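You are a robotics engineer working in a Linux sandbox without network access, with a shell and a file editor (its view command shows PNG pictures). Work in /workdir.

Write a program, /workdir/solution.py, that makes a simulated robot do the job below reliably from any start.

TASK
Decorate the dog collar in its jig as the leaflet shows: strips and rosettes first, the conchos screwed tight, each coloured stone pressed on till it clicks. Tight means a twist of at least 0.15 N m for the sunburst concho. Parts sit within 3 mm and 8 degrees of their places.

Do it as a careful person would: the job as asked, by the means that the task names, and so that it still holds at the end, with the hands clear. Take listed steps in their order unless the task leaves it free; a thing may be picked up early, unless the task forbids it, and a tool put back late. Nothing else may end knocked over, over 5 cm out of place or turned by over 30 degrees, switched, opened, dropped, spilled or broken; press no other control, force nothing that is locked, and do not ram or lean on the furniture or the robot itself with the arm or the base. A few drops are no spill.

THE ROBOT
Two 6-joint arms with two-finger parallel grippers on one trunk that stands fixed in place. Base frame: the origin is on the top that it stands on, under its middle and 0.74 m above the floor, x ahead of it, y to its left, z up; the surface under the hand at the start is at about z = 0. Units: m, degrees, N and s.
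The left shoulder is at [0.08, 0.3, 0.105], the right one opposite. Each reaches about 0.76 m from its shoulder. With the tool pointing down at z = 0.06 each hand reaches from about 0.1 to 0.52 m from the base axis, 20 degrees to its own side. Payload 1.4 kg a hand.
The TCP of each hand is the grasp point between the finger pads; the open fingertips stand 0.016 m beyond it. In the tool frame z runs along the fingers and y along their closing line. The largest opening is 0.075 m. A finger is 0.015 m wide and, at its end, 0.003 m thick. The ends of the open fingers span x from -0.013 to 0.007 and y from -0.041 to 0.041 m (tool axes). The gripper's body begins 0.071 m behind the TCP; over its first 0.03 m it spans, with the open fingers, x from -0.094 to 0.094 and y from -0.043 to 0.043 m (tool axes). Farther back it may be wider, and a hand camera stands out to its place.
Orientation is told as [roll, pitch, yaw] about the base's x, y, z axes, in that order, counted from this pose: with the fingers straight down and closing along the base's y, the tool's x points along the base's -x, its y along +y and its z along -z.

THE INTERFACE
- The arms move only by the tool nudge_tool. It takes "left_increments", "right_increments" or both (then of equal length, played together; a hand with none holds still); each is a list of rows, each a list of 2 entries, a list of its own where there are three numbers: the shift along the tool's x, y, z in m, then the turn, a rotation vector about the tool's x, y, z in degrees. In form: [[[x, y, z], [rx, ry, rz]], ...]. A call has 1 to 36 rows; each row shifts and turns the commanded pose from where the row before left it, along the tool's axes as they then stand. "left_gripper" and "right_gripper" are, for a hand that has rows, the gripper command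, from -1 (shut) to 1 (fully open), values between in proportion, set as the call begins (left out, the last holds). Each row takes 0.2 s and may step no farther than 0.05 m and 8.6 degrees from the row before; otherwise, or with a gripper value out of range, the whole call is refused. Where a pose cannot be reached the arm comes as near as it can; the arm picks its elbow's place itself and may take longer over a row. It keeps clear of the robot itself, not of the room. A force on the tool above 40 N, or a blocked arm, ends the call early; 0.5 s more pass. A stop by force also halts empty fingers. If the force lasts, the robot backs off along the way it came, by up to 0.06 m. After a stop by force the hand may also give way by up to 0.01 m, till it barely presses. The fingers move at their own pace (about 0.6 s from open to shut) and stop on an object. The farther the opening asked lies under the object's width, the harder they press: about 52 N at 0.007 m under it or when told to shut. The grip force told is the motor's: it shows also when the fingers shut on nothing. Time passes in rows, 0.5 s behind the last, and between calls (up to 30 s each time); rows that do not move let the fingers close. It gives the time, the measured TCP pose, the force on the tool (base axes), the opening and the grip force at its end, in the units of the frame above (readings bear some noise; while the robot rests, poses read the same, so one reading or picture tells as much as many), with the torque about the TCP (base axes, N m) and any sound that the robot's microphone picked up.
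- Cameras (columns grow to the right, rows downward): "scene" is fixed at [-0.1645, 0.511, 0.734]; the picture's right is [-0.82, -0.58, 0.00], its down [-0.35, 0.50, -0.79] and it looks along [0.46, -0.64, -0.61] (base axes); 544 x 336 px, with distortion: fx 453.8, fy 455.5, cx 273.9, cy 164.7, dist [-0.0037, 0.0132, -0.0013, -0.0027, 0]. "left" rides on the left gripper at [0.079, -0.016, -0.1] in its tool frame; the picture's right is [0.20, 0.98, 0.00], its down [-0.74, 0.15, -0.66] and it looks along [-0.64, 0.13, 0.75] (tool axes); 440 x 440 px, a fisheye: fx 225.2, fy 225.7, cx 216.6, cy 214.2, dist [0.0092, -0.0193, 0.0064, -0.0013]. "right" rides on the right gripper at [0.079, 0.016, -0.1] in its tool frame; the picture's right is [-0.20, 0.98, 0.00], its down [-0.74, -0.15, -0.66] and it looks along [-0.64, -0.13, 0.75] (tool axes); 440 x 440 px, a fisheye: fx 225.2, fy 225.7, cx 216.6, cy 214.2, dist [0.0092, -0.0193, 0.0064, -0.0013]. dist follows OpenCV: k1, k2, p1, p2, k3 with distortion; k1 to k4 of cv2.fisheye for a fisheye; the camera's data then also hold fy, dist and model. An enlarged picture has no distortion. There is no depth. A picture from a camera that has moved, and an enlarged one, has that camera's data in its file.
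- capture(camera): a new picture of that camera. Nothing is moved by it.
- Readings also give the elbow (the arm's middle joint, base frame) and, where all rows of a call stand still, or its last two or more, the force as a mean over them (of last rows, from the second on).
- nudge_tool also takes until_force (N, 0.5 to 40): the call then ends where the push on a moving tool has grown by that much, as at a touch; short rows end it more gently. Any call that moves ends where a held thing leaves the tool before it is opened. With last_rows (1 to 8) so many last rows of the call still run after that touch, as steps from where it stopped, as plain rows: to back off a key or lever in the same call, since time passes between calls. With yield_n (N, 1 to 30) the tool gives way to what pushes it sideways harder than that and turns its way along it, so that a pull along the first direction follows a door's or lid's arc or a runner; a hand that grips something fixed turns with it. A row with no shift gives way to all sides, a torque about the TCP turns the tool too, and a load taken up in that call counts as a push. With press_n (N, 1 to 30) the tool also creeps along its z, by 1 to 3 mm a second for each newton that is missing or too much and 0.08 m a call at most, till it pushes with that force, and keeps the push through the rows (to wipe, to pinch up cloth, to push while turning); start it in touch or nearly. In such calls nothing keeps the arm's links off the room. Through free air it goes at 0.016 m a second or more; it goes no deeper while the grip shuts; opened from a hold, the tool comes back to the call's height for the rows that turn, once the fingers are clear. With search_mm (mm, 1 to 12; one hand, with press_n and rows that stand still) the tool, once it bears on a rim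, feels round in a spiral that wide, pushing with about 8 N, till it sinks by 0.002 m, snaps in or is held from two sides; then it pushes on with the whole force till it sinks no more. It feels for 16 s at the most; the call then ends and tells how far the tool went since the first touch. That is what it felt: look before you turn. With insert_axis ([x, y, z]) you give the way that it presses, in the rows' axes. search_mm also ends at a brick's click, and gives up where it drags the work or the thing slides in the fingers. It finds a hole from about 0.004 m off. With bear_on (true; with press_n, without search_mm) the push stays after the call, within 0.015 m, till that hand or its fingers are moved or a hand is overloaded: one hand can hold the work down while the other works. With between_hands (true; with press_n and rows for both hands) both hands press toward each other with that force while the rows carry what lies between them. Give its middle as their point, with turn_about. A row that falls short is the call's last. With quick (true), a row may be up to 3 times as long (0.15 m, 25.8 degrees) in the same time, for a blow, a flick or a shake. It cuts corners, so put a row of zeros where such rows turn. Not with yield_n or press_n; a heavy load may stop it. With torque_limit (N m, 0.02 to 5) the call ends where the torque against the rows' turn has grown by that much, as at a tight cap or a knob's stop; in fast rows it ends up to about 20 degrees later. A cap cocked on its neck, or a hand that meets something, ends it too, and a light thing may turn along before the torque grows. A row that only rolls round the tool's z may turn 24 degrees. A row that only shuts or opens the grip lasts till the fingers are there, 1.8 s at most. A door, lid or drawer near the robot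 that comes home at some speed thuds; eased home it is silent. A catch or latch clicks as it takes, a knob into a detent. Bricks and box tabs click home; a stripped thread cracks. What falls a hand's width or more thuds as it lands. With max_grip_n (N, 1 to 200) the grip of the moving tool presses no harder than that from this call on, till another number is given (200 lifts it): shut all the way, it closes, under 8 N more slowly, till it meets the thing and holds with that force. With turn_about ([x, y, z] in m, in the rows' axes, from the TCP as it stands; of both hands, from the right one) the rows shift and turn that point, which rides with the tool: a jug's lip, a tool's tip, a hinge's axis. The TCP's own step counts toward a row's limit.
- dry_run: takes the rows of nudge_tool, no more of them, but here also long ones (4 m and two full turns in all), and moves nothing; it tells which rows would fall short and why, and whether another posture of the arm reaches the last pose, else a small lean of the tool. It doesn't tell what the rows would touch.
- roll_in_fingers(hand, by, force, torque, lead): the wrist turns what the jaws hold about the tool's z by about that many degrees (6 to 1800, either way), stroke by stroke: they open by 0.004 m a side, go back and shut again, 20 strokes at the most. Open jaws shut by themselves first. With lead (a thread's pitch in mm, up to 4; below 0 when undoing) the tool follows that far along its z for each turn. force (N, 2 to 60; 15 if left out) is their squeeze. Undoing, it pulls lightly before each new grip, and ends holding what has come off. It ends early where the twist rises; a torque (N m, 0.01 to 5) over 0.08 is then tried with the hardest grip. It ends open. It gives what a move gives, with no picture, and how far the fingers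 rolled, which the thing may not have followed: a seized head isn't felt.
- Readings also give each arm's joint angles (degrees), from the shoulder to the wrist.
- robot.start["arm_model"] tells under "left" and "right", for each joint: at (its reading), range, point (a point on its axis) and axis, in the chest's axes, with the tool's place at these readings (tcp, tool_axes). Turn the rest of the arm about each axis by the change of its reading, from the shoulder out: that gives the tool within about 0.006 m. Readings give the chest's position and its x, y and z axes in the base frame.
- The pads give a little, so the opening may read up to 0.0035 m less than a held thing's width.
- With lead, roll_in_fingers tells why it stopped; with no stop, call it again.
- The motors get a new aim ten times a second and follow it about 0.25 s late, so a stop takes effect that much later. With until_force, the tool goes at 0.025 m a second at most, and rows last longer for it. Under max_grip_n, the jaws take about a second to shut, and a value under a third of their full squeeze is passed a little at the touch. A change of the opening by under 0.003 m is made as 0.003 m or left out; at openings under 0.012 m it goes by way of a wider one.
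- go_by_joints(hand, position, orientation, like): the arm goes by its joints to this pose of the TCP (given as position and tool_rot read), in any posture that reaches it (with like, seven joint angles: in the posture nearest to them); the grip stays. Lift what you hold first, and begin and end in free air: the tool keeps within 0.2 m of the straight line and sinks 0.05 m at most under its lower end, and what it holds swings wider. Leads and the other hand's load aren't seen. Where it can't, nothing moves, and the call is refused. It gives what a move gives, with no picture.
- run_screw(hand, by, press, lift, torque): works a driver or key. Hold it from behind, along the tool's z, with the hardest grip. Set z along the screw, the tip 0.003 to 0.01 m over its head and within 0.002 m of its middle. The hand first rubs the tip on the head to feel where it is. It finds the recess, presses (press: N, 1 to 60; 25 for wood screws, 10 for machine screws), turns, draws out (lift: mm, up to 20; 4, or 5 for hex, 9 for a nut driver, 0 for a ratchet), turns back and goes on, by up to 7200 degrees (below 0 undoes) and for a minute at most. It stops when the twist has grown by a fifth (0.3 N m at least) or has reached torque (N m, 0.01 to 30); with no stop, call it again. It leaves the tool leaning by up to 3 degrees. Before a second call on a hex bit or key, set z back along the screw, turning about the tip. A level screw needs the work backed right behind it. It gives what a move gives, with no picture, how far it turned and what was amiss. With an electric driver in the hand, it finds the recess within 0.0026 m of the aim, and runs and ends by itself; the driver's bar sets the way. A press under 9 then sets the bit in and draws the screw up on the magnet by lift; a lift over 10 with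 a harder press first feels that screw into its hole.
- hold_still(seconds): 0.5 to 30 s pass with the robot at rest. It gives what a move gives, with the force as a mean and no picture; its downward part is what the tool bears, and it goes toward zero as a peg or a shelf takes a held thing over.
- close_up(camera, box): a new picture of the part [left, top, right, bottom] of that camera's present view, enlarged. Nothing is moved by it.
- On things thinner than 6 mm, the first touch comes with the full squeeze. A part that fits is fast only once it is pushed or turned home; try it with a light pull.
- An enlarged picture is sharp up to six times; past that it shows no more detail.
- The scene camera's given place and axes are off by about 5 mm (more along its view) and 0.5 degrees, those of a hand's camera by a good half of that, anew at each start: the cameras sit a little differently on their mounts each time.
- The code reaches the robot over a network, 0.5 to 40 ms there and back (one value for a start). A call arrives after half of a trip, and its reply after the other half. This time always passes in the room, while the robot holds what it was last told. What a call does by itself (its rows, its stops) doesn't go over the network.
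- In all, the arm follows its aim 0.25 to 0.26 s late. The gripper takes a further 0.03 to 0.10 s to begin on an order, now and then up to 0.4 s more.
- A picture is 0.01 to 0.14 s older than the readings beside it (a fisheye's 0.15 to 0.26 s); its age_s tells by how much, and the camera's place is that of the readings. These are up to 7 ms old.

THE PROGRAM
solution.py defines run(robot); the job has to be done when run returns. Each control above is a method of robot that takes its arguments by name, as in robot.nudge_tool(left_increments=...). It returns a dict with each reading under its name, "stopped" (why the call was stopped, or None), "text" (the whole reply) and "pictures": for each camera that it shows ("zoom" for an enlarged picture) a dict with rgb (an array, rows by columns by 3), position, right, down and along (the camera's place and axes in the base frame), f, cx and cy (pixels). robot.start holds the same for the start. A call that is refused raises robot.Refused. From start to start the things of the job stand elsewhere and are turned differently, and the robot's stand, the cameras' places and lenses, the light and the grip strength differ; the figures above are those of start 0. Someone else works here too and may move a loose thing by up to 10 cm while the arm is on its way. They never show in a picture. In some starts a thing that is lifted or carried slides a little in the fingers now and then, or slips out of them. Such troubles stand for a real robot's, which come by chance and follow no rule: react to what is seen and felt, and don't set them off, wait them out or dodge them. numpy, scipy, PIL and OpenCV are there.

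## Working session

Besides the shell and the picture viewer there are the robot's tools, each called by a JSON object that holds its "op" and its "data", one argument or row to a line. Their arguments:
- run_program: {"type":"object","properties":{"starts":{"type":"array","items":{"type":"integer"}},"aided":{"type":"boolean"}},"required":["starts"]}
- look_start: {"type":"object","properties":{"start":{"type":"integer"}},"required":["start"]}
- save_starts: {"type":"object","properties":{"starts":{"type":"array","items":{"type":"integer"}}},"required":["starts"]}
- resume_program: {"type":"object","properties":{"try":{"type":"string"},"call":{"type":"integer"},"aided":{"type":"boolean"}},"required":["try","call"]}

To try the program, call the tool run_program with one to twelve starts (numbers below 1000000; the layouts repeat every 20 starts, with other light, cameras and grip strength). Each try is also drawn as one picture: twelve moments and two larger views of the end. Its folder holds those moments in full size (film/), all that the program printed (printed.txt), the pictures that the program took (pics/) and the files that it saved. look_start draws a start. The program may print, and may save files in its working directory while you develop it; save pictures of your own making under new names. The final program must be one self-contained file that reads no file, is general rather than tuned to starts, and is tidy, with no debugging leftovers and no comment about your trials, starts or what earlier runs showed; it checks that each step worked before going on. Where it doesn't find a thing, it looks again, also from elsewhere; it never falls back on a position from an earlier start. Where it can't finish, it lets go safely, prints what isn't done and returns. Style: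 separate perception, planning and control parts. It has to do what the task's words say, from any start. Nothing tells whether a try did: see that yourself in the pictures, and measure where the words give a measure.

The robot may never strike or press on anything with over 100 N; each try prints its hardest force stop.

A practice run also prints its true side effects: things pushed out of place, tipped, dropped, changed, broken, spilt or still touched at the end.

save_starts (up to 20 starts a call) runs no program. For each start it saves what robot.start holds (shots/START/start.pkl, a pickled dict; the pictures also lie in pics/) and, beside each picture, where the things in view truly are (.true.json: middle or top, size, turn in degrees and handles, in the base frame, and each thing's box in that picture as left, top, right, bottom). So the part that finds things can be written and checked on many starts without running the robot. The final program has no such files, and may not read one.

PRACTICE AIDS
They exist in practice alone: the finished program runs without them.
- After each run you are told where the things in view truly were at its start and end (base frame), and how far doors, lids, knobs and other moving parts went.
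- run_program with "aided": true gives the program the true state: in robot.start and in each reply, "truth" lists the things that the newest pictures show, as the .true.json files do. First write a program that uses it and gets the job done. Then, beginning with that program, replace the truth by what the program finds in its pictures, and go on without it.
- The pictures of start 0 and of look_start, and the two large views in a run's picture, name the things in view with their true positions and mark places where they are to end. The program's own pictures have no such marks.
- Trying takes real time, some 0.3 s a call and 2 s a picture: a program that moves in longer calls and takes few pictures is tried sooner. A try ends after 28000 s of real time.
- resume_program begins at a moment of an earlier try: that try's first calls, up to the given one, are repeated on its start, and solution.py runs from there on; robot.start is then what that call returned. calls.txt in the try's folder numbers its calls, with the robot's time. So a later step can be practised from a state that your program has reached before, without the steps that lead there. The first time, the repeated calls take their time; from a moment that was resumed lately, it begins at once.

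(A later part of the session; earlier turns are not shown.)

```bash
cd /workdir && cat src/a_base.py src/b_shapes.py
```

```text
"""Decorates the dog collar in its jig: strips, rosettes, conchos, stones.

The file has five parts: geometry, the shapes of the things, perception, planning and
control. All poses are 4 x 4 matrices in the bench frame, whose origin lies on the table
under the collar's middle post, with y along the collar toward the buckle and z up.
"""
from contextlib import suppress
from copy import copy
from dataclasses import dataclass, field
from functools import lru_cache, partial
from itertools import combinations, product

import cv2
import numpy as np
from scipy.ndimage import distance_transform_edt, gaussian_filter1d
from scipy.spatial import ConvexHull
from scipy.spatial.transform import Rotation

# ======================================================================================
# Geometry
# ======================================================================================

MM = 0.001
DEG = np.pi / 180
UP = np.array([0.0, 0.0, 1.0])
TOOL_DOWN = np.diag([-1.0, 1.0, -1.0])
HANDS = ("right", "left")


def unit(vectors):
    vectors = np.asarray(vectors, float)
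    return vectors / np.maximum(np.linalg.norm(vectors, axis=-1, keepdims=True), 1e-12)


def rotation(vector):
    return cv2.Rodrigues(np.asarray(vector, float))[0]


def rotation_vector(matrix):
    return Rotation.from_matrix(matrix).as_rotvec()


def pose(position=(0, 0, 0), axes=np.eye(3)):
    result = np.eye(4)
    result[:3, :3], result[:3, 3] = axes, position
    return result


def inverse(frame):
    return pose(-frame[:3, :3].T @ frame[:3, 3], frame[:3, :3].T)


def apply(frame, points):
    return np.asarray(points) @ frame[:3, :3].T + frame[:3, 3]


def shifted(frame, shift):
    return pose(shift) @ frame


def motion(twist, pivot):
    """The rigid motion that turns by twist[3:] about the pivot and shifts by twist[:3]."""
    turn = rotation(twist[3:])
    return pose(pivot + twist[:3] - turn @ pivot, turn)


def twist_of(frame, pivot):
    return np.r_[apply(frame, pivot) - pivot, rotation_vector(frame[:3, :3])]


def difference(goal, frame):
    return twist_of(goal @ inverse(frame), frame[:3, 3])


def angle_between(a, b):
    return float(np.arccos(np.clip(unit(a) @ unit(b), -1, 1)))


def turn_onto(a, b):
    """The smallest rotation that brings direction a to direction b."""
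    axis = np.cross(a, b)
    if np.linalg.norm(axis) < 1e-9:
        axis = np.cross(a, [0.6, 0.8, 0.01])
    return rotation(unit(axis) * angle_between(a, b))


def yaw_of(frame):
    return float(np.arctan2(frame[1, 0], frame[0, 0]))


def wrapped(angle, period=2 * np.pi):
    return (angle + period / 2) % period - period / 2


def circle(radius, height, count, phase=0.0):
    angles = phase + np.arange(count) * 2 * np.pi / count
    return np.c_[radius * np.cos(angles), radius * np.sin(angles), np.full(count, height)]


def level_grid(xs, ys, spacing, height):
    x, y = np.meshgrid(np.arange(*xs, spacing), np.arange(*ys, spacing), indexing="ij")
    return np.stack([x, y, np.full(x.shape, height)], -1)


def spread(shift, turn):
    """A diagonal covariance of a twist from its standard deviations."""
    return np.diag(np.r_[np.broadcast_to(shift, 3), np.broadcast_to(turn, 3)] ** 2)


class Chain:
    """The forward and inverse kinematics of one arm, as its readings tell them."""

    JOINTS = [0, 1, 3, 4, 5, 6]

    def __init__(self, start, hand):
        model = start["arm_model"][hand]
        chest = np.array([0.0, 0.0, start["chest position"][2]])
        self.rest = np.array(model["at"])[self.JOINTS] * DEG
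        self.limits = np.array(model["range"])[self.JOINTS] * DEG
        self.points = np.array(model["point"])[self.JOINTS] + chest
        self.axes = unit(np.array(model["axis"])[self.JOINTS])
        left, _, right = np.linalg.svd(np.array(model["tool_axes"]).T)
        self.tool = pose(model["tcp"] + chest, left @ right)

    def solve(self, joints):
        """The tool's pose, and the axis and a point on the axis of each joint."""
        turn, shift = np.eye(3), np.zeros(3)
        axes, points = np.empty((6, 3)), np.empty((6, 3))
        for i, angle in enumerate(joints - self.rest):
            axes[i], points[i] = turn @ self.axes[i], turn @ self.points[i] + shift
            turn = turn @ rotation(self.axes[i] * angle)
            shift = points[i] - turn @ self.points[i]
        return pose(shift, turn) @ self.tool, axes, points

    def forward(self, joints):
        return self.solve(joints)[0]

    def jacobian(self, joints):
        tool, axes, points = self.solve(joints)
        return np.vstack([np.cross(axes, tool[:3, 3] - points).T, axes.T])

    def guess(self, goal):
        """An elbow-up posture that faces the goal."""
        reach = goal[:2, 3] - self.points[0, :2]
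        heading = np.arctan2(reach[1], reach[0])
        roll = wrapped(yaw_of(goal @ pose(axes=TOOL_DOWN)) - heading)
        signs = np.sign(self.axes[:, 2])
        return np.array([heading * signs[0], 0.5, 1.6, 1.0, np.pi / 2, roll * signs[5]])

    def backward(self, goal, joints=None):
        """The joint angles that reach the goal, or None; the limits are not checked."""
        joints = np.array(self.guess(goal) if joints is None else joints)
        for _ in range(25):
            tool, axes, points = self.solve(joints)
            error = np.r_[goal[:3, 3] - tool[:3, 3],
                          cv2.Rodrigues(goal[:3, :3] @ tool[:3, :3].T)[0].ravel()]
            if np.abs(error).max() < 2e-5:
                return joints
            jacobian = np.vstack([np.cross(axes, tool[:3, 3] - points).T, axes.T])
            step = np.linalg.solve(jacobian.T @ jacobian + 1e-6 * np.eye(6), jacobian.T @ error)
            joints += step * min(1.0, 0.5 / np.abs(step).max())
        return None

    def margin(self, joints):
        """How far the posture keeps from the nearest joint limit."""
        return min((joints - self.limits[:, 0]).min(), (self.limits[:, 1] - joints).min())

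    def ramp(self, start, end, stride=0.03, turn=6 * DEG):
        """Postures from one to another, with the tool's place on a straight line."""
        first, last = self.forward(start), self.forward(end)
        shift = last[:3, 3] - first[:3, 3]
        count = int(max(np.linalg.norm(shift) / stride, np.abs(end - start).max() / turn,
                        np.linalg.norm(difference(last, first)[3:]) / turn)) + 1
        postures = []
        for share in np.arange(1, count + 1) / count:
            between = start + share * (end - start)
            frame = self.forward(between)
            frame[:3, 3] = first[:3, 3] + share * shift
            straight = self.backward(frame, between)
            fits = straight is not None and self.margin(straight) > 0
            postures.append(straight if fits else between)
        return postures


class Hull:
    """A convex solid."""

    def __init__(self, corners):
        self.corners = np.asarray(corners, float)
        planes = np.unique(ConvexHull(self.corners).equations.round(7), axis=0)
        self.normals, self.offsets = planes[:, :3], planes[:, 3]

    @staticmethod
    def box(xs, ys, top, bottom=-0.02):
        return Hull([[x, y, z] for x in xs for y in ys for z in (bottom, top)])

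    @property
    def top(self):
        return self.corners[:, 2].max()

    def moved(self, frame):
        hull = copy(self)
        hull.corners, hull.normals = apply(frame, self.corners), self.normals @ frame[:3, :3].T
        hull.offsets = self.offsets - hull.normals @ frame[:3, 3]
        return hull

    def distance(self, points):
        """At most the distance of each point from the solid; below zero inside it."""
        return (points @ self.normals.T + self.offsets).max(axis=1)

    def hides(self, eye, points, margin=0.0):
        """Whether the solid, grown by the margin, lies between the eye and each point."""
        height = self.normals @ eye + self.offsets - margin
        rate = (points - eye) @ self.normals.T
        crossing = -height / np.where(np.abs(rate) < 1e-12, 1e-12, rate)
        enters = np.where(rate < 0, crossing, 0).max(axis=1)
        leaves = np.where(rate >= 0, crossing, 1).min(axis=1)
        return np.maximum(enters, 0) < np.minimum(leaves, 1)


# ======================================================================================
# The shapes of the things
# ======================================================================================

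# Weights of red, green and blue whose sum falls where one leaves a thing of that colour.
BRIGHT = np.array([0.3, 0.4, 0.3])
DARK = np.array([-0.6, -0.3, -0.1])
WOOD = np.array([0.6, 0.4, 0.0])
BRASS = np.array([0.3, 0.1, -1.1])
TINTS = {"red": np.array([0.5, -1.0, 0.5]), "blue": np.array([-0.6, 0.0, 0.6]),
         "teal": np.array([-0.8, 0.4, 0.4]), "white": np.array([0.0, 0.0, 1.0]),
         "silver": np.array([0.0, 0.0, 1.0]), "black": DARK}

# The colours of the things in a usual light.
PALETTE = {"table": (86, 62, 43), "board": (139, 99, 57), "leather": (97, 46, 25),
           "white": (188, 179, 160), "silver": (135, 128, 119), "black": (29, 26, 24),
           "red": (146, 41, 33), "blue": (51, 82, 136), "teal": (39, 133, 141),
           "brass": (104, 65, 20)}


class Edges:
    """Points on edges, each with the edge's direction, its outer side and its colour."""

    def __init__(self, points, along, outward, colour):
        self.points = np.asarray(points, float).reshape(-1, 3)
        self.along, self.outward, self.colour = (
            np.broadcast_to(np.asarray(value, float), self.points.shape)
            for value in (along, outward, colour))

    def __len__(self):
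        return len(self.points)

    def __add__(self, other):
        return Edges(*(np.vstack(pair) for pair in zip(self.columns(), other.columns())))

    def __getitem__(self, chosen):
        return Edges(*(column[chosen] for column in self.columns()))

    def columns(self):
        return self.points, self.along, self.outward, self.colour

    def moved(self, frame):
        turn = frame[:3, :3].T
        return Edges(apply(frame, self.points), self.along @ turn, self.outward @ turn,
                     self.colour)

    def facing(self, eye, normals):
        return ((eye - self.points) * normals).sum(1) > 0

    @staticmethod
    def join(parts):
        return Edges(*(np.vstack(column) for column in zip(*(p.columns() for p in parts))))

    @staticmethod
    def line(start, end, outward, colour, count, spare=0.08):
        start, end = np.asarray(start, float), np.asarray(end, float)
        shares = np.linspace(spare, 1 - spare, count)[:, None]
        return Edges(start + shares * (end - start), unit(end - start), outward, colour)

    @staticmethod
    def polygon(corners, colour, spacing, inward=False):
        """The sides of a level polygon whose corners run anticlockwise."""
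        sides = []
        for start, end in zip(corners, np.roll(corners, -1, axis=0)):
            length = np.linalg.norm(end - start)
            outward = np.cross(unit(end - start), -UP if inward else UP)
            sides.append(Edges.line(start, end, outward, colour, int(length / spacing) + 1,
                                    min(0.25, 0.6 * spacing / length)))
        return Edges.join(sides)

    @staticmethod
    def ring(radius, height, colour, count, inward=False):
        radial = circle(1.0, 0.0, count)
        return Edges(circle(radius, height, count), np.cross(UP, radial),
                     -radial if inward else radial, colour)

    @staticmethod
    def seams(x, ys, z, width, length, colour):
        """Two rows of stitches along y; the width and length are half those of a stitch."""
        outward = circle(1.0, 0.0, 4)
        stitch = Edges(outward * [width, length, 0], np.cross(UP, outward), outward, colour)
        return Edges.join([stitch.moved(pose([side * x, y, z])) for side in (-1, 1) for y in ys])

    @staticmethod
    def flanks(radius, bottom, top, eye, colour, count):
        """The two lines along which an upright cylinder turns away from the eye."""
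        heading = np.arctan2(eye[1], eye[0])
        aside = np.arccos(min(1.0, radius / np.hypot(eye[0], eye[1])))
        radials = [np.array([np.cos(a), np.sin(a), 0]) for a in (heading - aside, heading + aside)]
        return Edges.join([Edges.line(radius * radial + bottom * UP, radius * radial + top * UP,
                                      radial, colour, count, 0.15) for radial in radials])


def rectangle(xs, ys, z):
    return np.array([[xs[0], ys[0], z], [xs[1], ys[0], z], [xs[1], ys[1], z], [xs[0], ys[1], z]])


def within(points, box, grown=0.0):
    xs, ys = box[:2]
    return ((points[..., 0] > xs[0] - grown) & (points[..., 0] < xs[1] + grown)
            & (points[..., 1] > ys[0] - grown) & (points[..., 1] < ys[1] + grown))


class Gripper:
    """The hand in the tool's frame. A finger's corners are told from its pad outward."""

    TIP = 16 * MM
    FULL_OPENING = 75 * MM
    PAD_NEAR, PAD_FAR, PAD_SLANT, NAIL, OUTER, KINK, SHANK = np.array([
        [5.5, 0, 16], [-5.0, 0, 16.2], [-20.1, 0, -0.4], [5.5, 1.47, 16.24],
        [5.83, 3.2, 15], [6.0, 7.4, -9.7], [6.14, 13.0, -24.2]]) * MM
    END = np.array([[6, 0, 16.2], [6, 3, 16.2], [-5, 0, 16.2], [-5, 3, 16.2], [6, 0, -10],
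                    [6, 7.4, -10], [-29, 0, -10], [-29, 6, -10]]) * MM
    ROOT = np.array([[6, 0, -10], [6, 7.4, -10], [-29, 0, -10], [-29, 6, -10], [8, 0, -72],
                     [8, 28, -72], [8, 27, -55], [-80, 0, -72], [-80, 20, -72]]) * MM
    BODY = Hull([[x, y, z] for x in (-0.094, 0.02) for y in (-0.06, 0.06) for z in (-0.062, -0.25)])
    PALM = np.array(list(product((-94, 20), (-43, 43), (-71, -101)))) * MM
    CAMERA = np.array(list(product((60, 94), (-38, 38), (-75, -125)))) * MM
    WRIST = np.array([-44, 0, -165]) * MM
    cache = {}

    @classmethod
    @lru_cache(maxsize=None)
    def skin(cls, opening):
        """Points on the hand's surface, closest together at the fingertips."""
        def lines(corners, count):
            return np.vstack([np.linspace(*ends, count) for ends in combinations(corners, 2)])

        finger = np.vstack([lines(cls.END[:4], 6), np.linspace(cls.END[:4], cls.END[4:], 10).reshape(-1, 3),
                            lines(cls.ROOT, 4)]) + [0, opening / 2, 0]
        return np.vstack([finger, finger * [1, -1, 1], lines(cls.CAMERA, 4),
                          level_grid((-0.094, 0.025), (-0.043, 0.045), 10.5 * MM, -0.071).reshape(-1, 3)])

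    @classmethod
    def fingers(cls, opening):
        key = round(opening / (0.2 * MM))
        if key not in cls.cache:
            cls.cache[key] = [Hull((corners + [0, opening / 2, 0]) * [1, side, 1])
                              for corners in (cls.END, cls.ROOT) for side in (-1, 1)]
        return cls.cache[key]

    @classmethod
    def edges(cls, opening, eye):
        parts = []
        for side in (-1, 1):
            lines = [(cls.OUTER, cls.KINK, [0, 1, 0], 12), (cls.KINK, cls.SHANK, [0, 1, 0], 8),
                     (cls.NAIL - [0, 0.3 * MM, 0], cls.NAIL + [0, 0.3 * MM, 0], UP, 5)]
            if side * eye[1] < opening / 2 - 3 * MM:
                lines += [(cls.PAD_NEAR, cls.PAD_FAR, [0, -1, 0], 8),
                          (cls.PAD_FAR, cls.PAD_SLANT, [0, -1, 0], 12)]
            mirror, out = np.array([1, side, 1]), np.array([0, opening / 2, 0])
            parts += [Edges.line((start + out) * mirror, (end + out) * mirror, outward * mirror,
                                 DARK, count, 0.12) for start, end, outward, count in lines]
        return Edges.join(parts)


def prism_outline(top, bottom, eye):
    """The outline of a prism from the edges of its top and bottom faces."""
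    wall_shows = top.facing(eye, top.outward)
    if eye[2] < bottom.points[0, 2]:
        wall_shows = ~wall_shows
    return top[~wall_shows] + bottom[wall_shows]


class Bench:
    """The jig and the board beside it: their spans in x and y, and their tops."""

    JIG = ((-0.0341, 0.0341), (-0.2833, 0.2577), 0.0166)
    TROUGH = ((-0.020, 0.020), (-0.2713, 0.2457), 0.0166)
    BOARD = ((0.0601, 0.1699), (-0.255, 0.2344), 0.008)
    BUCKLE = ((-0.020, 0.020), (0.185, 0.2457), 0.021)
    PEGS = {(0.085, -0.215): "red", (0.085, 0.075): "teal", (0.085, 0.195): "teal"}
    RESTS = [((0.131, 0.159), (y - 0.004, y + 0.004), 0.016) for y in (-0.215, -0.155, 0.135, 0.195)]

    def __init__(self):
        self.jig = Edges.polygon(rectangle(*self.JIG), BRIGHT, 4 * MM)
        self.foot = Edges.polygon(rectangle(*self.JIG[:2], 0.0), BRIGHT, 4 * MM)
        self.trough = Edges.polygon(rectangle(*self.TROUGH), BRIGHT, 4 * MM, inward=True)
        self.board = Edges.polygon(rectangle(*self.BOARD), WOOD, 4 * MM)
        (xs, ys, top), (inner_xs, inner_ys, _) = self.JIG, self.TROUGH
        boxes = [self.BOARD, *self.RESTS, (inner_xs, inner_ys, Collar.TOP)]
        boxes += [(span, ys, top) for span in zip(xs, inner_xs)]
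        boxes += [(xs, span, top) for span in zip(ys, inner_ys)]
        peg = Hull(np.vstack([circle(7 * MM, z, 12) for z in (-0.02, 16 * MM)]))
        peg_pin = Hull(np.vstack([circle(2 * MM, z, 8) for z in (0, 21.5 * MM)]))
        pegs = [pose([x, y, 0]) for x, y in self.PEGS]
        self.floors = [Hull.box(*box) for box in boxes] + [peg.moved(at) for at in pegs]
        self.spikes = [peg_pin.moved(at) for at in pegs] + [Hull.box(*self.BUCKLE)]

    def edges(self, eye):
        towards = eye - self.jig.points
        wall = (towards * self.jig.outward).sum(1) / towards[:, 2]
        return (self.jig[(wall < 0) | (wall > 0.35)] + self.foot[wall > 0.35] + self.board
                + self.trough[~self.trough.facing(eye, self.trough.outward)])

    @classmethod
    def height(cls, points, grown=0.0):
        return np.select([within(points, cls.JIG, grown), within(points, cls.BOARD, grown)],
                         [cls.JIG[2], cls.BOARD[2]], 0.0)

    @classmethod
    def paint(cls, points):
        """The rough colours of the bench seen from above, with the rosettes on their pegs."""
        places = [np.linalg.norm(points[..., :2] - peg, axis=-1) < 0.017 for peg in cls.PEGS]
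        places += [within(points, box) for box in (cls.TROUGH, cls.JIG, cls.BOARD)]
        colours = [PALETTE[name] for name in (*cls.PEGS.values(), "leather", "white", "board")]
        return np.select([place[..., None] for place in places], np.array(colours),
                         np.array(PALETTE["table"])).astype(np.float32)


class Pin:
    """A pin or post on the collar; above its neck it is chamfered."""

    def __init__(self, y, radius, neck, top, colour):
        self.y, self.radius, self.neck, self.top, self.colour = y, radius, neck, top, colour
        self.solid = Hull(np.vstack([circle(radius, z, 8) for z in (0, top)]) + [0, y, 0])

    def edges(self, eye):
        eye = eye - [0, self.y, 0]
        foot, neck = (Edges.ring(self.radius, z, self.colour, 16) for z in (Collar.TOP, self.neck))
        nearness = foot.outward @ unit(eye * [1, 1, 0])
        edges = (Edges.flanks(self.radius, Collar.TOP, self.neck, eye, self.colour, 6)
                 + foot[nearness > 0.3] + neck[(nearness < -0.1) & (nearness > -0.8)])
        return edges.moved(pose([0, self.y, 0]))


class Collar:
    """The strap in the jig, with its pins, posts and two rows of stitches."""

    TOP = 14.3 * MM
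    PIN = (1.96 * MM, 20.0 * MM, 22.2 * MM, np.array([-0.25, 1.0, -1.0]))
    POST = (2.54 * MM, 20.95 * MM, 22.8 * MM, TINTS["silver"])
    PINS = (-0.160, -0.128, -0.096, 0.096, 0.128, 0.160)
    POSTS = (-0.054, 0.0, 0.054)

    def __init__(self):
        self.pins = ([Pin(y, *self.PIN) for y in self.PINS]
                     + [Pin(y, *self.POST) for y in self.POSTS])
        self.stitches = Edges.seams(16.47 * MM, (1.55 + 4.01 * np.arange(-52, 45)) * MM, 14.35 * MM,
                                    0.39 * MM, 1.49 * MM, np.array([-0.3, 0.6, 0.6]))

    def pin_edges(self, eye):
        return Edges.join([pin.edges(eye) for pin in self.pins])


class Stone:
    """A brass cup with a coloured dome.

    Every part's frame has z up from its underside. RADIUS is half the width that the
    fingers grip, WAIST the height of the middle of that wall and SPAN half the length.
    PLAY is its room on the pin, YAW its turn there, and period the turn after which it
    looks the same.
    """

    name = "stone"
    COLOURS = ("red", "blue", "white")
    RADIUS, BEZEL, SHOULDER, HEIGHT = 8 * MM, 7.15 * MM, 7.78 * MM, 12.15 * MM
    DOME, DOME_CENTRE, HOLE = 6.89 * MM, 7.72 * MM, 2.4 * MM
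    WAIST, SPAN, PLAY, YAW, period = 3.6 * MM, RADIUS, 0.4 * MM, 0.0, 0.0

    def __init__(self, colour):
        self.colour = colour
        self.semi_axes = np.array([self.DOME, self.DOME, self.HEIGHT - self.DOME_CENTRE])
        rings = [circle(np.cos(a), np.sin(a), 16) for a in np.linspace(0, 1.4, 5)]
        self.dome = Hull(np.vstack(rings) * self.semi_axes + self.DOME_CENTRE * UP)
        self.cup = Hull(np.vstack([circle(self.RADIUS, z, 24) for z in (0, self.BEZEL)]))
        self.solid = Hull(np.vstack([self.cup.corners, self.dome.corners]))

    def dome_edges(self, eye):
        centre, tint = self.DOME_CENTRE * UP, TINTS[self.colour]
        scaled = (eye - centre) / self.semi_axes
        near = 1 / np.linalg.norm(scaled)
        rim = Edges.ring(np.sqrt(1 - near ** 2), near, tint, 48)
        rim = rim.moved(pose(axes=turn_onto(UP, scaled)))
        rim = Edges(centre + rim.points * self.semi_axes, rim.along * self.semi_axes,
                    unit(rim.outward / self.semi_axes), tint)
        rise = (self.SHOULDER - self.DOME_CENTRE) / self.semi_axes[2]
        foot = Edges.ring(self.DOME * np.sqrt(1 - rise ** 2), self.SHOULDER, tint, 48)
        foot = foot[foot.facing(eye, (foot.points - centre) / self.semi_axes ** 2)]
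        edges = rim[rim.points[:, 2] > self.SHOULDER] + foot
        return edges[~self.cup.hides(eye, edges.points, -0.1 * MM)]

    def edges(self, eye):
        bezel = Edges.ring(self.RADIUS, self.BEZEL, BRASS, 40)
        base = Edges.ring(self.RADIUS, 0.0, BRASS, 40)
        wall = bezel.facing(eye, bezel.outward)
        cup = Edges.flanks(self.RADIUS, 0.0, self.BEZEL, eye, BRASS, 5)
        if eye[2] > 0:
            cup += base[wall] + bezel[~wall] + Edges(bezel.points, bezel.along, -UP, WOOD)[wall]
        else:
            cup += (Edges.ring(self.RADIUS, 0.0, np.array([0.5, 0.5, -1.0]), 40)
                    + Edges.ring(self.HOLE, 0.0, WOOD, 16, inward=True))
        return self.dome_edges(eye) + cup[~self.dome.hides(eye, cup.points, 0.3 * MM * (eye[2] > 0))]


class Concho:
    """A silver disc with twelve dark rays on its shallow dome."""

    name = "concho"
    RADIUS, RIM, SHOULDER, HEIGHT, HOLE = 13.5 * MM, 13.52 * MM, 7.6 * MM, 11 * MM, 2.5 * MM
    RAY = (2.69 * MM, 8.23 * MM, 11.81 * MM, 0.83 * MM)
    RAY_HEIGHTS = (11.13 * MM, 10.12 * MM, 8.47 * MM)
    WAIST, SPAN, PLAY, YAW, period = 3.8 * MM, RADIUS, 0.2 * MM, 0.0, np.pi / 6

    def __init__(self, colour="silver"):
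        self.colour = colour
        self.solid = Hull(np.vstack([circle(self.RADIUS, 0, 24), circle(4 * MM, self.HEIGHT, 8),
                                     circle(self.RADIUS, self.SHOULDER, 24)]))
        (inner, middle, outer, width), heights = self.RAY, self.RAY_HEIGHTS
        ray = Edges.join([Edges.line([end, 0.15 * side * width, z], [middle, side * width, heights[1]],
                                     [0, side, 0], DARK, 2, 0.3)
                          for end, z in ((inner, heights[0]), (outer, heights[2]))
                          for side in (-1, 1)])
        self.rays = Edges.join([ray.moved(pose(axes=rotation(k * self.period * UP)))
                                for k in range(12)])

    def edges(self, eye):
        silver = TINTS["silver"]
        if eye[2] < 0:
            return (Edges.ring(self.RADIUS, 0.0, silver, 60)
                    + Edges.ring(self.HOLE, 0.0, silver, 16, inward=True))
        return self.rays + Edges.ring(self.RIM, self.SHOULDER, silver, 72)


class Rosette:
    """A leather disc with sixteen scallops."""

    name = "rosette"
    RADIUS, SCALLOP, HEIGHT, HOLE = 18.27 * MM, 1.55 * MM, 3 * MM, 2.95 * MM
    WAIST, SPAN, PLAY, YAW, period = 1.5 * MM, RADIUS, 0.5 * MM, np.pi / 16, np.pi / 8

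    def __init__(self, colour):
        self.colour = colour
        self.solid = Hull(np.vstack([circle(self.RADIUS, z, 16) for z in (0, self.HEIGHT)]))
        angles = (np.arange(16)[:, None] + np.linspace(-0.34, 0.34, 5)).ravel() * self.period
        points, ahead = self.border(angles), self.border(angles + 1e-4)
        along = unit(ahead - points)
        self.bottom = Edges(points, along, np.cross(along, UP), TINTS[colour])
        self.top = self.bottom.moved(pose(self.HEIGHT * UP))

    def border(self, angles):
        radii = self.RADIUS - self.SCALLOP * (1 - np.abs(np.cos(8 * angles)))
        return np.c_[radii * np.cos(angles), radii * np.sin(angles), 0 * angles]

    def edges(self, eye):
        hole = Edges.ring(self.HOLE, self.HEIGHT * (eye[2] > 0), TINTS[self.colour], 16, True)
        edges = prism_outline(self.top, self.bottom, eye)
        clear = np.abs((unit(eye * [1, 1, 0]) * unit(edges.points * [1, 1, 0])).sum(1)) > 0.35
        return edges[clear | (np.abs(edges.points[:, 2] - self.HEIGHT * (eye[2] > 0)) < 1e-6)] + hole


class Strip:
    """A black leather strip along y with pointed ends and three holes."""

    name = "strip"
    RADIUS, SIDE, POINT, HEIGHT = 12.86 * MM, 40.8 * MM, 49.15 * MM, 3 * MM
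    HOLE, PITCH = 2.96 * MM, 32 * MM
    WAIST, SPAN, PLAY, YAW, period = 1.5 * MM, POINT, 1 * MM, 0.0, np.pi

    def __init__(self, colour="black"):
        self.colour = colour
        half = np.array([[self.RADIUS, -self.SIDE, 0], [self.RADIUS, self.SIDE, 0],
                         [0, self.POINT, 0]])
        self.bottom = Edges.polygon(np.vstack([half, -half]), DARK, 2 * MM)
        self.top = self.bottom.moved(pose(self.HEIGHT * UP))
        self.solid = Hull(np.vstack([half, -half, half + self.HEIGHT * UP, self.HEIGHT * UP - half]))
        self.holes = [Edges.join([Edges.ring(self.HOLE, z, DARK, 10, True).moved(pose([0, y, 0]))
                                  for y in (-self.PITCH, 0, self.PITCH)]) for z in (self.HEIGHT, 0)]
        self.stitches = Edges.seams(10.8 * MM, 4.01 * MM * np.arange(-9.5, 10), self.HEIGHT,
                                    0.39 * MM, 1.49 * MM, 2 * BRIGHT)

    def edges(self, eye):
        holes = prism_outline(*self.holes, eye)
        across = np.abs((unit((eye - holes.points) * [1, 1, 0]) * holes.outward).sum(1))
        return prism_outline(self.top, self.bottom, eye) + holes[across > 0.6] + self.stitches


@dataclass(eq=False)
class Seat:
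    """The place of one part on the collar: over the pin at y, with its underside at height."""

    shape: object
    y: float
    height: float
    base: object = None

    @property
    def entry(self):
        """The height of the top of the pin or post."""
        return (Collar.POST if self.y in Collar.POSTS else Collar.PIN)[2]

    def __str__(self):
        return f"the {self.shape.colour} {self.shape.name} {self.y / MM:+.0f} mm from the middle"


def leaflet_steps():
    """The seats in the leaflet's order: strips, rosettes, conchos, then the stones."""
    upper = Collar.TOP + 2.8 * MM
    strips = {side: Seat(Strip(), side * 0.128, Collar.TOP) for side in (1, -1)}
    rosettes = [Seat(Rosette(colour), y, Collar.TOP)
                for y, colour in zip(Collar.POSTS[::-1], ("teal", "red", "teal"))]
    conchos = [Seat(Concho(), rosette.y, upper, rosette) for rosette in rosettes]
    stones = [Seat(Stone(colour), y, upper, strips[np.sign(y)]) for y, colour
              in zip(Collar.PINS[::-1], ("blue", "red", "white", "white", "red", "blue"))]
    return [*strips.values(), *rosettes, *conchos, *stones]
```

```bash
cd /workdir && wc -l runs/019_start6[01]/verbose.txt; ls -la runs/019_start60 | head -20; grep -n "GRASP rosette 0.054\|GRASP rosette -0.054" runs/019_start61/verbose.txt | head -5; awk '/DONE the red rosette/{f=1} f{print; c++} c>42{exit}' runs/019_start61/verbose.txt | cut -c1-200
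```

```text
 1227 runs/019_start60/verbose.txt
  371 runs/019_start61/verbose.txt
 1598 total
total 33920
drwxr-xr-x  4 agent agent     4096 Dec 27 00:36 .
drwxr-xr-x 59 agent agent     4096 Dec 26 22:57 ..
-rw-r--r--  1 agent agent    35987 Jan  1  1970 calls.txt
drwxr-xr-x  2 agent agent     4096 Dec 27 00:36 film
-rw-r--r--  1 agent agent  1638375 Jan  1  1970 film.png
-rw-r--r--  1 agent agent 32804151 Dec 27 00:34 looks.pkl
drwxr-xr-x  2 agent agent    36864 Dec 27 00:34 pics
-rw-r--r--  1 agent agent     1473 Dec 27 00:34 printed.txt
-rw-r--r--  1 agent agent   109955 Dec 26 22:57 solution.py
-rw-r--r--  1 agent agent    74498 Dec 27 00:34 verbose.txt
101:112 GRASP rosette 0.054 ('left', 'teal rosette [85.7 75.6 16.0] t0', '[85.7 75.6 31.5] [0 0 0]', 0.0465, 0.5) 0.2s
106:117 GRASP rosette 0.054 ('left', 'teal rosette [85.3 76.5 16.0] t0', '[85.4 76.5 31.5] [0 0 0]', 0.0465, 0.1) 0.2s
183:193 GRASP rosette -0.054 ('left', 'teal rosette [ 85.2 195.4  16.0] t0', '[ 85.2 195.4  31.5] [0 0 0]', 0.0465, 0.9) 0.1s
187:197 GRASP rosette -0.054 ('left', 'teal rosette [ 85.4 195.3  16.0] t0', '[ 85.4 195.3  31.5] [0 0 0]', 0.0465, 0.6) 0.1s
194:207 GRASP rosette -0.054 ('left', 'teal rosette [ 85.4 195.2  16.0] t0', '[ 85.5 195.2  31.5] [30  0  0]', 0.0465, 1.6) 0.1s
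193 DONE the red rosette +0 mm from the middle t=436
193 GRASP rosette -0.054 ('left', 'teal rosette [ 85.2 195.4  16.0] t0', '[ 85.2 195.4  31.5] [0 0 0]', 0.0465, 0.9) 0.1s
194   travel l 3 [ 85.2 195.4  56.5] [0 0 0] err [-0.1 -1.7  6.9]
197   look l [-1.1 -1.2  0.4 -0.5  0.3  0.1] 0.88
197   refresh True teal rosette [ 85.4 195.3  16.0] t0
197 GRASP rosette -0.054 ('left', 'teal rosette [ 85.4 195.3  16.0] t0', '[ 85.4 195.3  31.5] [0 0 0]', 0.0465, 0.6) 0.1s
199   settle [-0.1 -0.7  3.1 -0.2 -0.1 -0.1] F [ 0.0 -0.8 -0.1]
201   look l [ 0.3  0.2 -0.5 -0.2  0.0  0.0] 0.90
201   refresh True teal rosette [ 85.4 195.2  16.0] t0
203   glide [-1.0 -1.4  2.9 -0.1 -0.1 -0.2] F [-1.4 -0.2  0.2]
203 TROUBLE the fingers didn't get down beside the rosette
207   look l [ 1.8  0.4 -0.9 -0.1 -0.3  0.2] 0.88
207 GRASP rosette -0.054 ('left', 'teal rosette [ 85.4 195.2  16.0] t0', '[ 85.5 195.2  31.5] [30  0  0]', 0.0465, 1.6) 0.1s
208   travel l 3 [ 85.5 195.2  56.5] [30  0  0] err [-0.9 -1.9  4.4]
211   look l [-2.3 -1.0  1.5 -0.1  0.2 -0.2] 0.86
211   refresh True teal rosette [ 85.2 195.2  16.0] t0
211 GRASP rosette -0.054 ('left', 'teal rosette [ 85.2 195.2  16.0] t0', '[ 85.2 195.2  31.5] [30  0  0]', 0.0465, 1.6) 0.1s
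213   settle [-1.0 -0.5  3.1 -0.0  0.3  0.1] F [1.0 0.1 1.1]
215   look l [ 0.2  0.9 -0.4 -0.0 -0.1  0.1] 0.87
215   refresh True teal rosette [ 85.2 195.4  16.0] t0
217   glide [-1.1 -0.9  2.9 -0.1  0.0 -0.1] F [-0.3  0.2 -0.7]
217 TROUBLE the fingers didn't get down beside the rosette
221   look l [ 0.7  0.6 -0.2 -0.0 -0.2  0.2] 0.88
221 GRASP rosette -0.054 ('left', 'teal rosette [ 85.2 195.4  16.0] t0', '[ 85.2 195.4  31.5] [-30   0   0]', 0.0465, 2.6) 0.1s
222   travel l 3 [ 85.2 195.4  56.5] [-30   0   0] err [-1.1 -0.9  8.4]
225   look l [-0.7 -0.8  0.2  0.6  0.2  0.1] 0.87
225   refresh True teal rosette [ 85.5 194.7  16.0] t0
225 GRASP rosette -0.054 ('left', 'teal rosette [ 85.5 194.7  16.0] t0', '[ 85.5 194.7  31.5] [-30   0   0]', 0.0465, 2.6) 0.1s
227   settle [-1.0 -1.1  4.1  0.1  0.1 -0.0] F [-0.2 -0.2 -0.3]
229   look l [ 0.4 -0.6 -0.4  0.1 -0.0 -0.2] 0.87
229   refresh True teal rosette [ 85.6 194.6  16.0] t0
231   glide [-0.9 -1.5  3.6  0.1  0.1  0.0] F [ 1.1  0.0 -0.1]
231 TROUBLE the fingers didn't get down beside the rosette
235   look l [ 0.6 -0.1 -0.3 -0.0 -0.2  0.0] 0.88
235 GRASP rosette -0.054 ('left', 'teal rosette [ 85.6 194.6  16.0] t0', '[ 85.6 194.6  31.5] [-60   0   0]', 0.0465, 3.7) 0.2s
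236   travel l 3 [ 85.6 194.6  56.5] [-60   0   0] err [-0.7 -0.1  6.4]
239   look l [-0.8 -0.1  0.2  0.0  0.1  0.2] 0.84
239   refresh True teal rosette [ 85.7 193.7  16.0] t0
239 GRASP rosette -0.054 ('left', 'teal rosette [ 85.7 193.7  16.0] t0', '[ 85.7 193.7  31.5] [-60   0   0]', 0.0465, 3.7) 0.1s
241   settle [-0.8 -0.9  3.4 -0.1  0.1 -0.1] F [-1.6  0.3 -0.5]
243   look l [ 0.5 -1.3  0.0  0.1 -0.2 -0.3] 0.83
243   refresh True teal rosette [ 85.7 193.7  16.0] t0
245   glide [-0.4 -1.1  4.7 -0.1 -0.1 -0.0] F [ 0.3 -0.2 -0.4]
```

View /workdir/runs/019_start60/film.png

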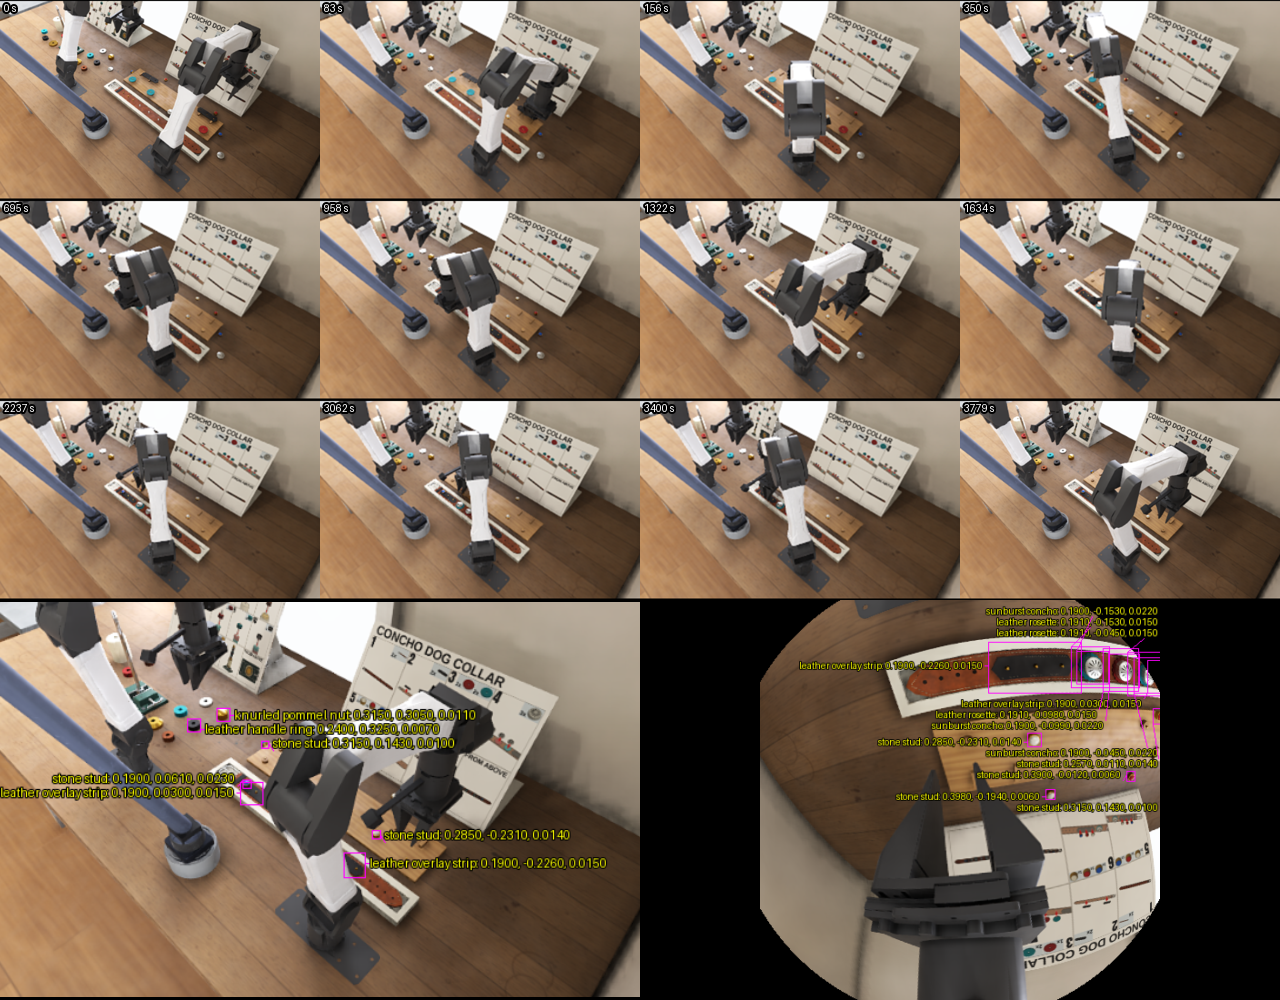

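```bash
cd /workdir && grep -n "travel\|settle\|glide\|DONE\|TROUBLE" runs/019_start61/verbose.txt | head -75 | cut -d: -f2- | cut -c1-100
```

```text
2   travel r 3 [ 130.0 -275.0  150.0] [ 0 -3  0] err [-0.3 -0.0  0.4]
15   travel r 3 [ 130.0 -165.0  150.0] [ 0 -6  2] err [-3.3 -3.0  0.9]
19   travel r 3 [ 35.0 -80.0 150.0] [ 0 -3  0] err [-1.1  0.8 -4.4]
24   travel r 3 [  35.0 -240.0  150.0] [ 0 -3  0] err [ 2.3 -1.6 -0.0]
28   travel r 3 [  -0.0 -365.0  140.0] [0 0 0] err [ 4.0 -0.7  0.7]
29   travel l 3 [130.0 -55.0 150.0] [  1 -10  -6] err [ 0.5 -0.1  4.9]
34   travel l 3 [130.0  55.0 150.0] [ 0 -6 -2] err [ 0.5  0.3 -3.4]
39   travel l 3 [130.0 165.0 150.0] [ 0 -3  0] err [ 2.3  1.5 -1.6]
44   travel l 3 [130.0 275.0 150.0] [ 0 -3  0] err [-0.5  0.7 -1.1]
46   travel l 3 [ 35.0 240.0 150.0] [ 0 -3  0] err [2.1 2.0 2.2]
49   travel l 3 [ 35.0  80.0 150.0] [ 0 -3  0] err [-2.0  1.0  1.2]
53   travel l 3 [155.9 158.8  57.0] [86  0  0] err [-0.3  0.4  5.6]
58   settle [-0.1 -0.3  0.6 -0.2 -0.0 -0.1] F [ 0.3  0.2 -0.9]
62   glide [-1.4 -0.1  0.6  0.1  0.3  0.1] F [-0.2  0.1  0.6]
66   travel l 3 [  0.0 127.5  53.4] [90  0  0] err [-0.9 -0.1  2.7]
71   settle [-1.1 -0.1  0.7  0.0  0.1  0.0] F [ 0.7 -0.1 -0.1]
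75   glide [-0.1 -0.4  0.6  0.2 -0.0  0.1] F [0.5 0.2 0.1]
78   glide [ 0.6 -1.0  1.3  0.1 -0.1  0.0] F [ 0.2 -0.6 -0.7]
82 DONE the black strip +128 mm from the middle t=124
83   travel l 3 [ -0.0 253.0 140.0] [0 0 0] err [-0.9 -1.0  0.5]
84   travel r 3 [ 145.7 -184.5   57.0] [-90   0   0] err [ 2.0 -0.6  5.3]
89   settle [-1.7 -0.3 -2.1 -0.1  0.2  0.2] F [-1.1 -0.2 -0.9]
92   glide [-0.5 -0.3 -1.0 -0.1 -0.2  0.1] F [-0.8  0.2  0.0]
96   travel r 3 [   0.5 -126.7   54.6] [90  1  0] err [ 0.5 -0.1 -0.2]
101   settle [-0.3  0.2 -0.6 -0.0 -0.1 -0.0] F [0.2 0.9 0.0]
105   glide [-0.3 -0.2 -0.4 -0.0  0.0 -0.2] F [-0.1 -1.0 -0.7]
108   glide [ 0.2 -0.1  1.8  0.1 -0.1 -0.1] F [ 0.1 -0.7  1.2]
112 DONE the black strip -128 mm from the middle t=213
113   travel r 3 [  -0.0 -365.0  140.0] [0 0 0] err [ 0.8  0.6 -3.2]
114   travel l 3 [85.7 75.6 56.5] [0 0 0] err [ 0.4 -0.6  7.6]
119   settle [-0.3  0.0  0.8 -0.0 -0.2  0.1] F [ 0.4 -0.1 -0.5]
122   glide [-1.6  0.4 -0.4  0.1  0.1 -0.3] F [-0.4 -0.2 -0.7]
126   travel l 3 [-0.5 55.9 51.9] [22  0 -1] err [-1.8  0.5  3.0]
130   settle [-0.1 -0.1  0.3  0.1  0.0  0.0] F [ 0.7 -0.6 -0.3]
133   glide [-0.5 -0.0  1.3  0.0  0.1 -0.3] F [ 1.5 -0.4  0.1]
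136   glide [-0.5  0.1  1.6  0.1  0.1 -0.2] F [ 0.6 -0.4 -0.2]
140 DONE the teal rosette +54 mm from the middle t=287
141   travel l 3 [  84.7 -213.6   56.4] [30  0 -9] err [-0.5  3.2 -8.9]
146   settle [ 0.7  0.4  2.7 -0.0 -0.1 -0.0] F [0.2 0.8 0.6]
150   glide [ 1.1 -0.0 -0.5 -0.2 -0.1  0.1] F [ 1.6 -1.9  1.3]
154   travel l 3 [137.0 -40.0  40.8] [  0 -20   0] err [-2.1 -2.8  3.0]
158   glide [-0.5  0.2  0.7 -0.1  0.0  0.0] F [ 1.6 -1.5  0.7]
164   travel l 1 [139.2 -38.7  49.9] [0 0 0] err [-0.2 -2.4  3.9]
170   settle [-0.5 -0.9  0.5 -0.0 -0.2  0.0] F [ 1.6 -0.8  0.4]
173   glide [-1.6 -0.8  2.2 -0.1 -0.0 -0.1] F [-1.1  1.2 -0.8]
177   travel l 3 [-0.9  2.4 54.4] [-1  0  0] err [-1.9 -0.1  2.5]
182   settle [-0.1  0.6  1.6  0.0  0.1  0.1] F [ 1.3 -0.4  0.8]
186   glide [ 0.4  0.4  1.7 -0.1  0.2 -0.0] F [-2.3  1.4 -0.9]
189   glide [ 0.1 -0.5  1.2 -0.1 -0.1 -0.1] F [-0.1  0.2  0.8]
193 DONE the red rosette +0 mm from the middle t=436
194   travel l 3 [ 85.2 195.4  56.5] [0 0 0] err [-0.1 -1.7  6.9]
199   settle [-0.1 -0.7  3.1 -0.2 -0.1 -0.1] F [ 0.0 -0.8 -0.1]
203   glide [-1.0 -1.4  2.9 -0.1 -0.1 -0.2] F [-1.4 -0.2  0.2]
203 TROUBLE the fingers didn't get down beside the rosette
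208   travel l 3 [ 85.5 195.2  56.5] [30  0  0] err [-0.9 -1.9  4.4]
213   settle [-1.0 -0.5  3.1 -0.0  0.3  0.1] F [1.0 0.1 1.1]
217   glide [-1.1 -0.9  2.9 -0.1  0.0 -0.1] F [-0.3  0.2 -0.7]
217 TROUBLE the fingers didn't get down beside the rosette
222   travel l 3 [ 85.2 195.4  56.5] [-30   0   0] err [-1.1 -0.9  8.4]
227   settle [-1.0 -1.1  4.1  0.1  0.1 -0.0] F [-0.2 -0.2 -0.3]
231   glide [-0.9 -1.5  3.6  0.1  0.1  0.0] F [ 1.1  0.0 -0.1]
231 TROUBLE the fingers didn't get down beside the rosette
236   travel l 3 [ 85.6 194.6  56.5] [-60   0   0] err [-0.7 -0.1  6.4]
241   settle [-0.8 -0.9  3.4 -0.1  0.1 -0.1] F [-1.6  0.3 -0.5]
245   glide [-0.4 -1.1  4.7 -0.1 -0.1 -0.0] F [ 0.3 -0.2 -0.4]
245 TROUBLE the fingers didn't get down beside the rosette
250   travel l 3 [ 85.7 193.7  56.5] [60  0  0] err [-0.7 -1.8  6.8]
256   settle [-0.0 -1.1  5.2 -0.0 -0.2 -0.0] F [ 0.1 -0.3  0.6]
260   glide [-1.6 -0.8  5.1  0.1  0.1  0.1] F [-0.6  0.1  0.0]
260 TROUBLE the fingers didn't get down beside the rosette
266   travel l 3 [ 85.2 194.9  56.5] [90  0  0] err [-0.2 -0.4  7.2]
272   settle [ 0.2 -0.7  3.6  0.1 -0.1  0.1] F [-0.5 -0.8 -0.6]
276   glide [-0.5 -1.6  4.6  0.1 -0.0 -0.3] F [ 3.1 -0.3  0.7]
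276 TROUBLE the fingers didn't get down beside the rosette
281   travel l 3 [ 84.7 198.1  56.5] [-90   0   0] err [-1.0  1.0  8.6]
```

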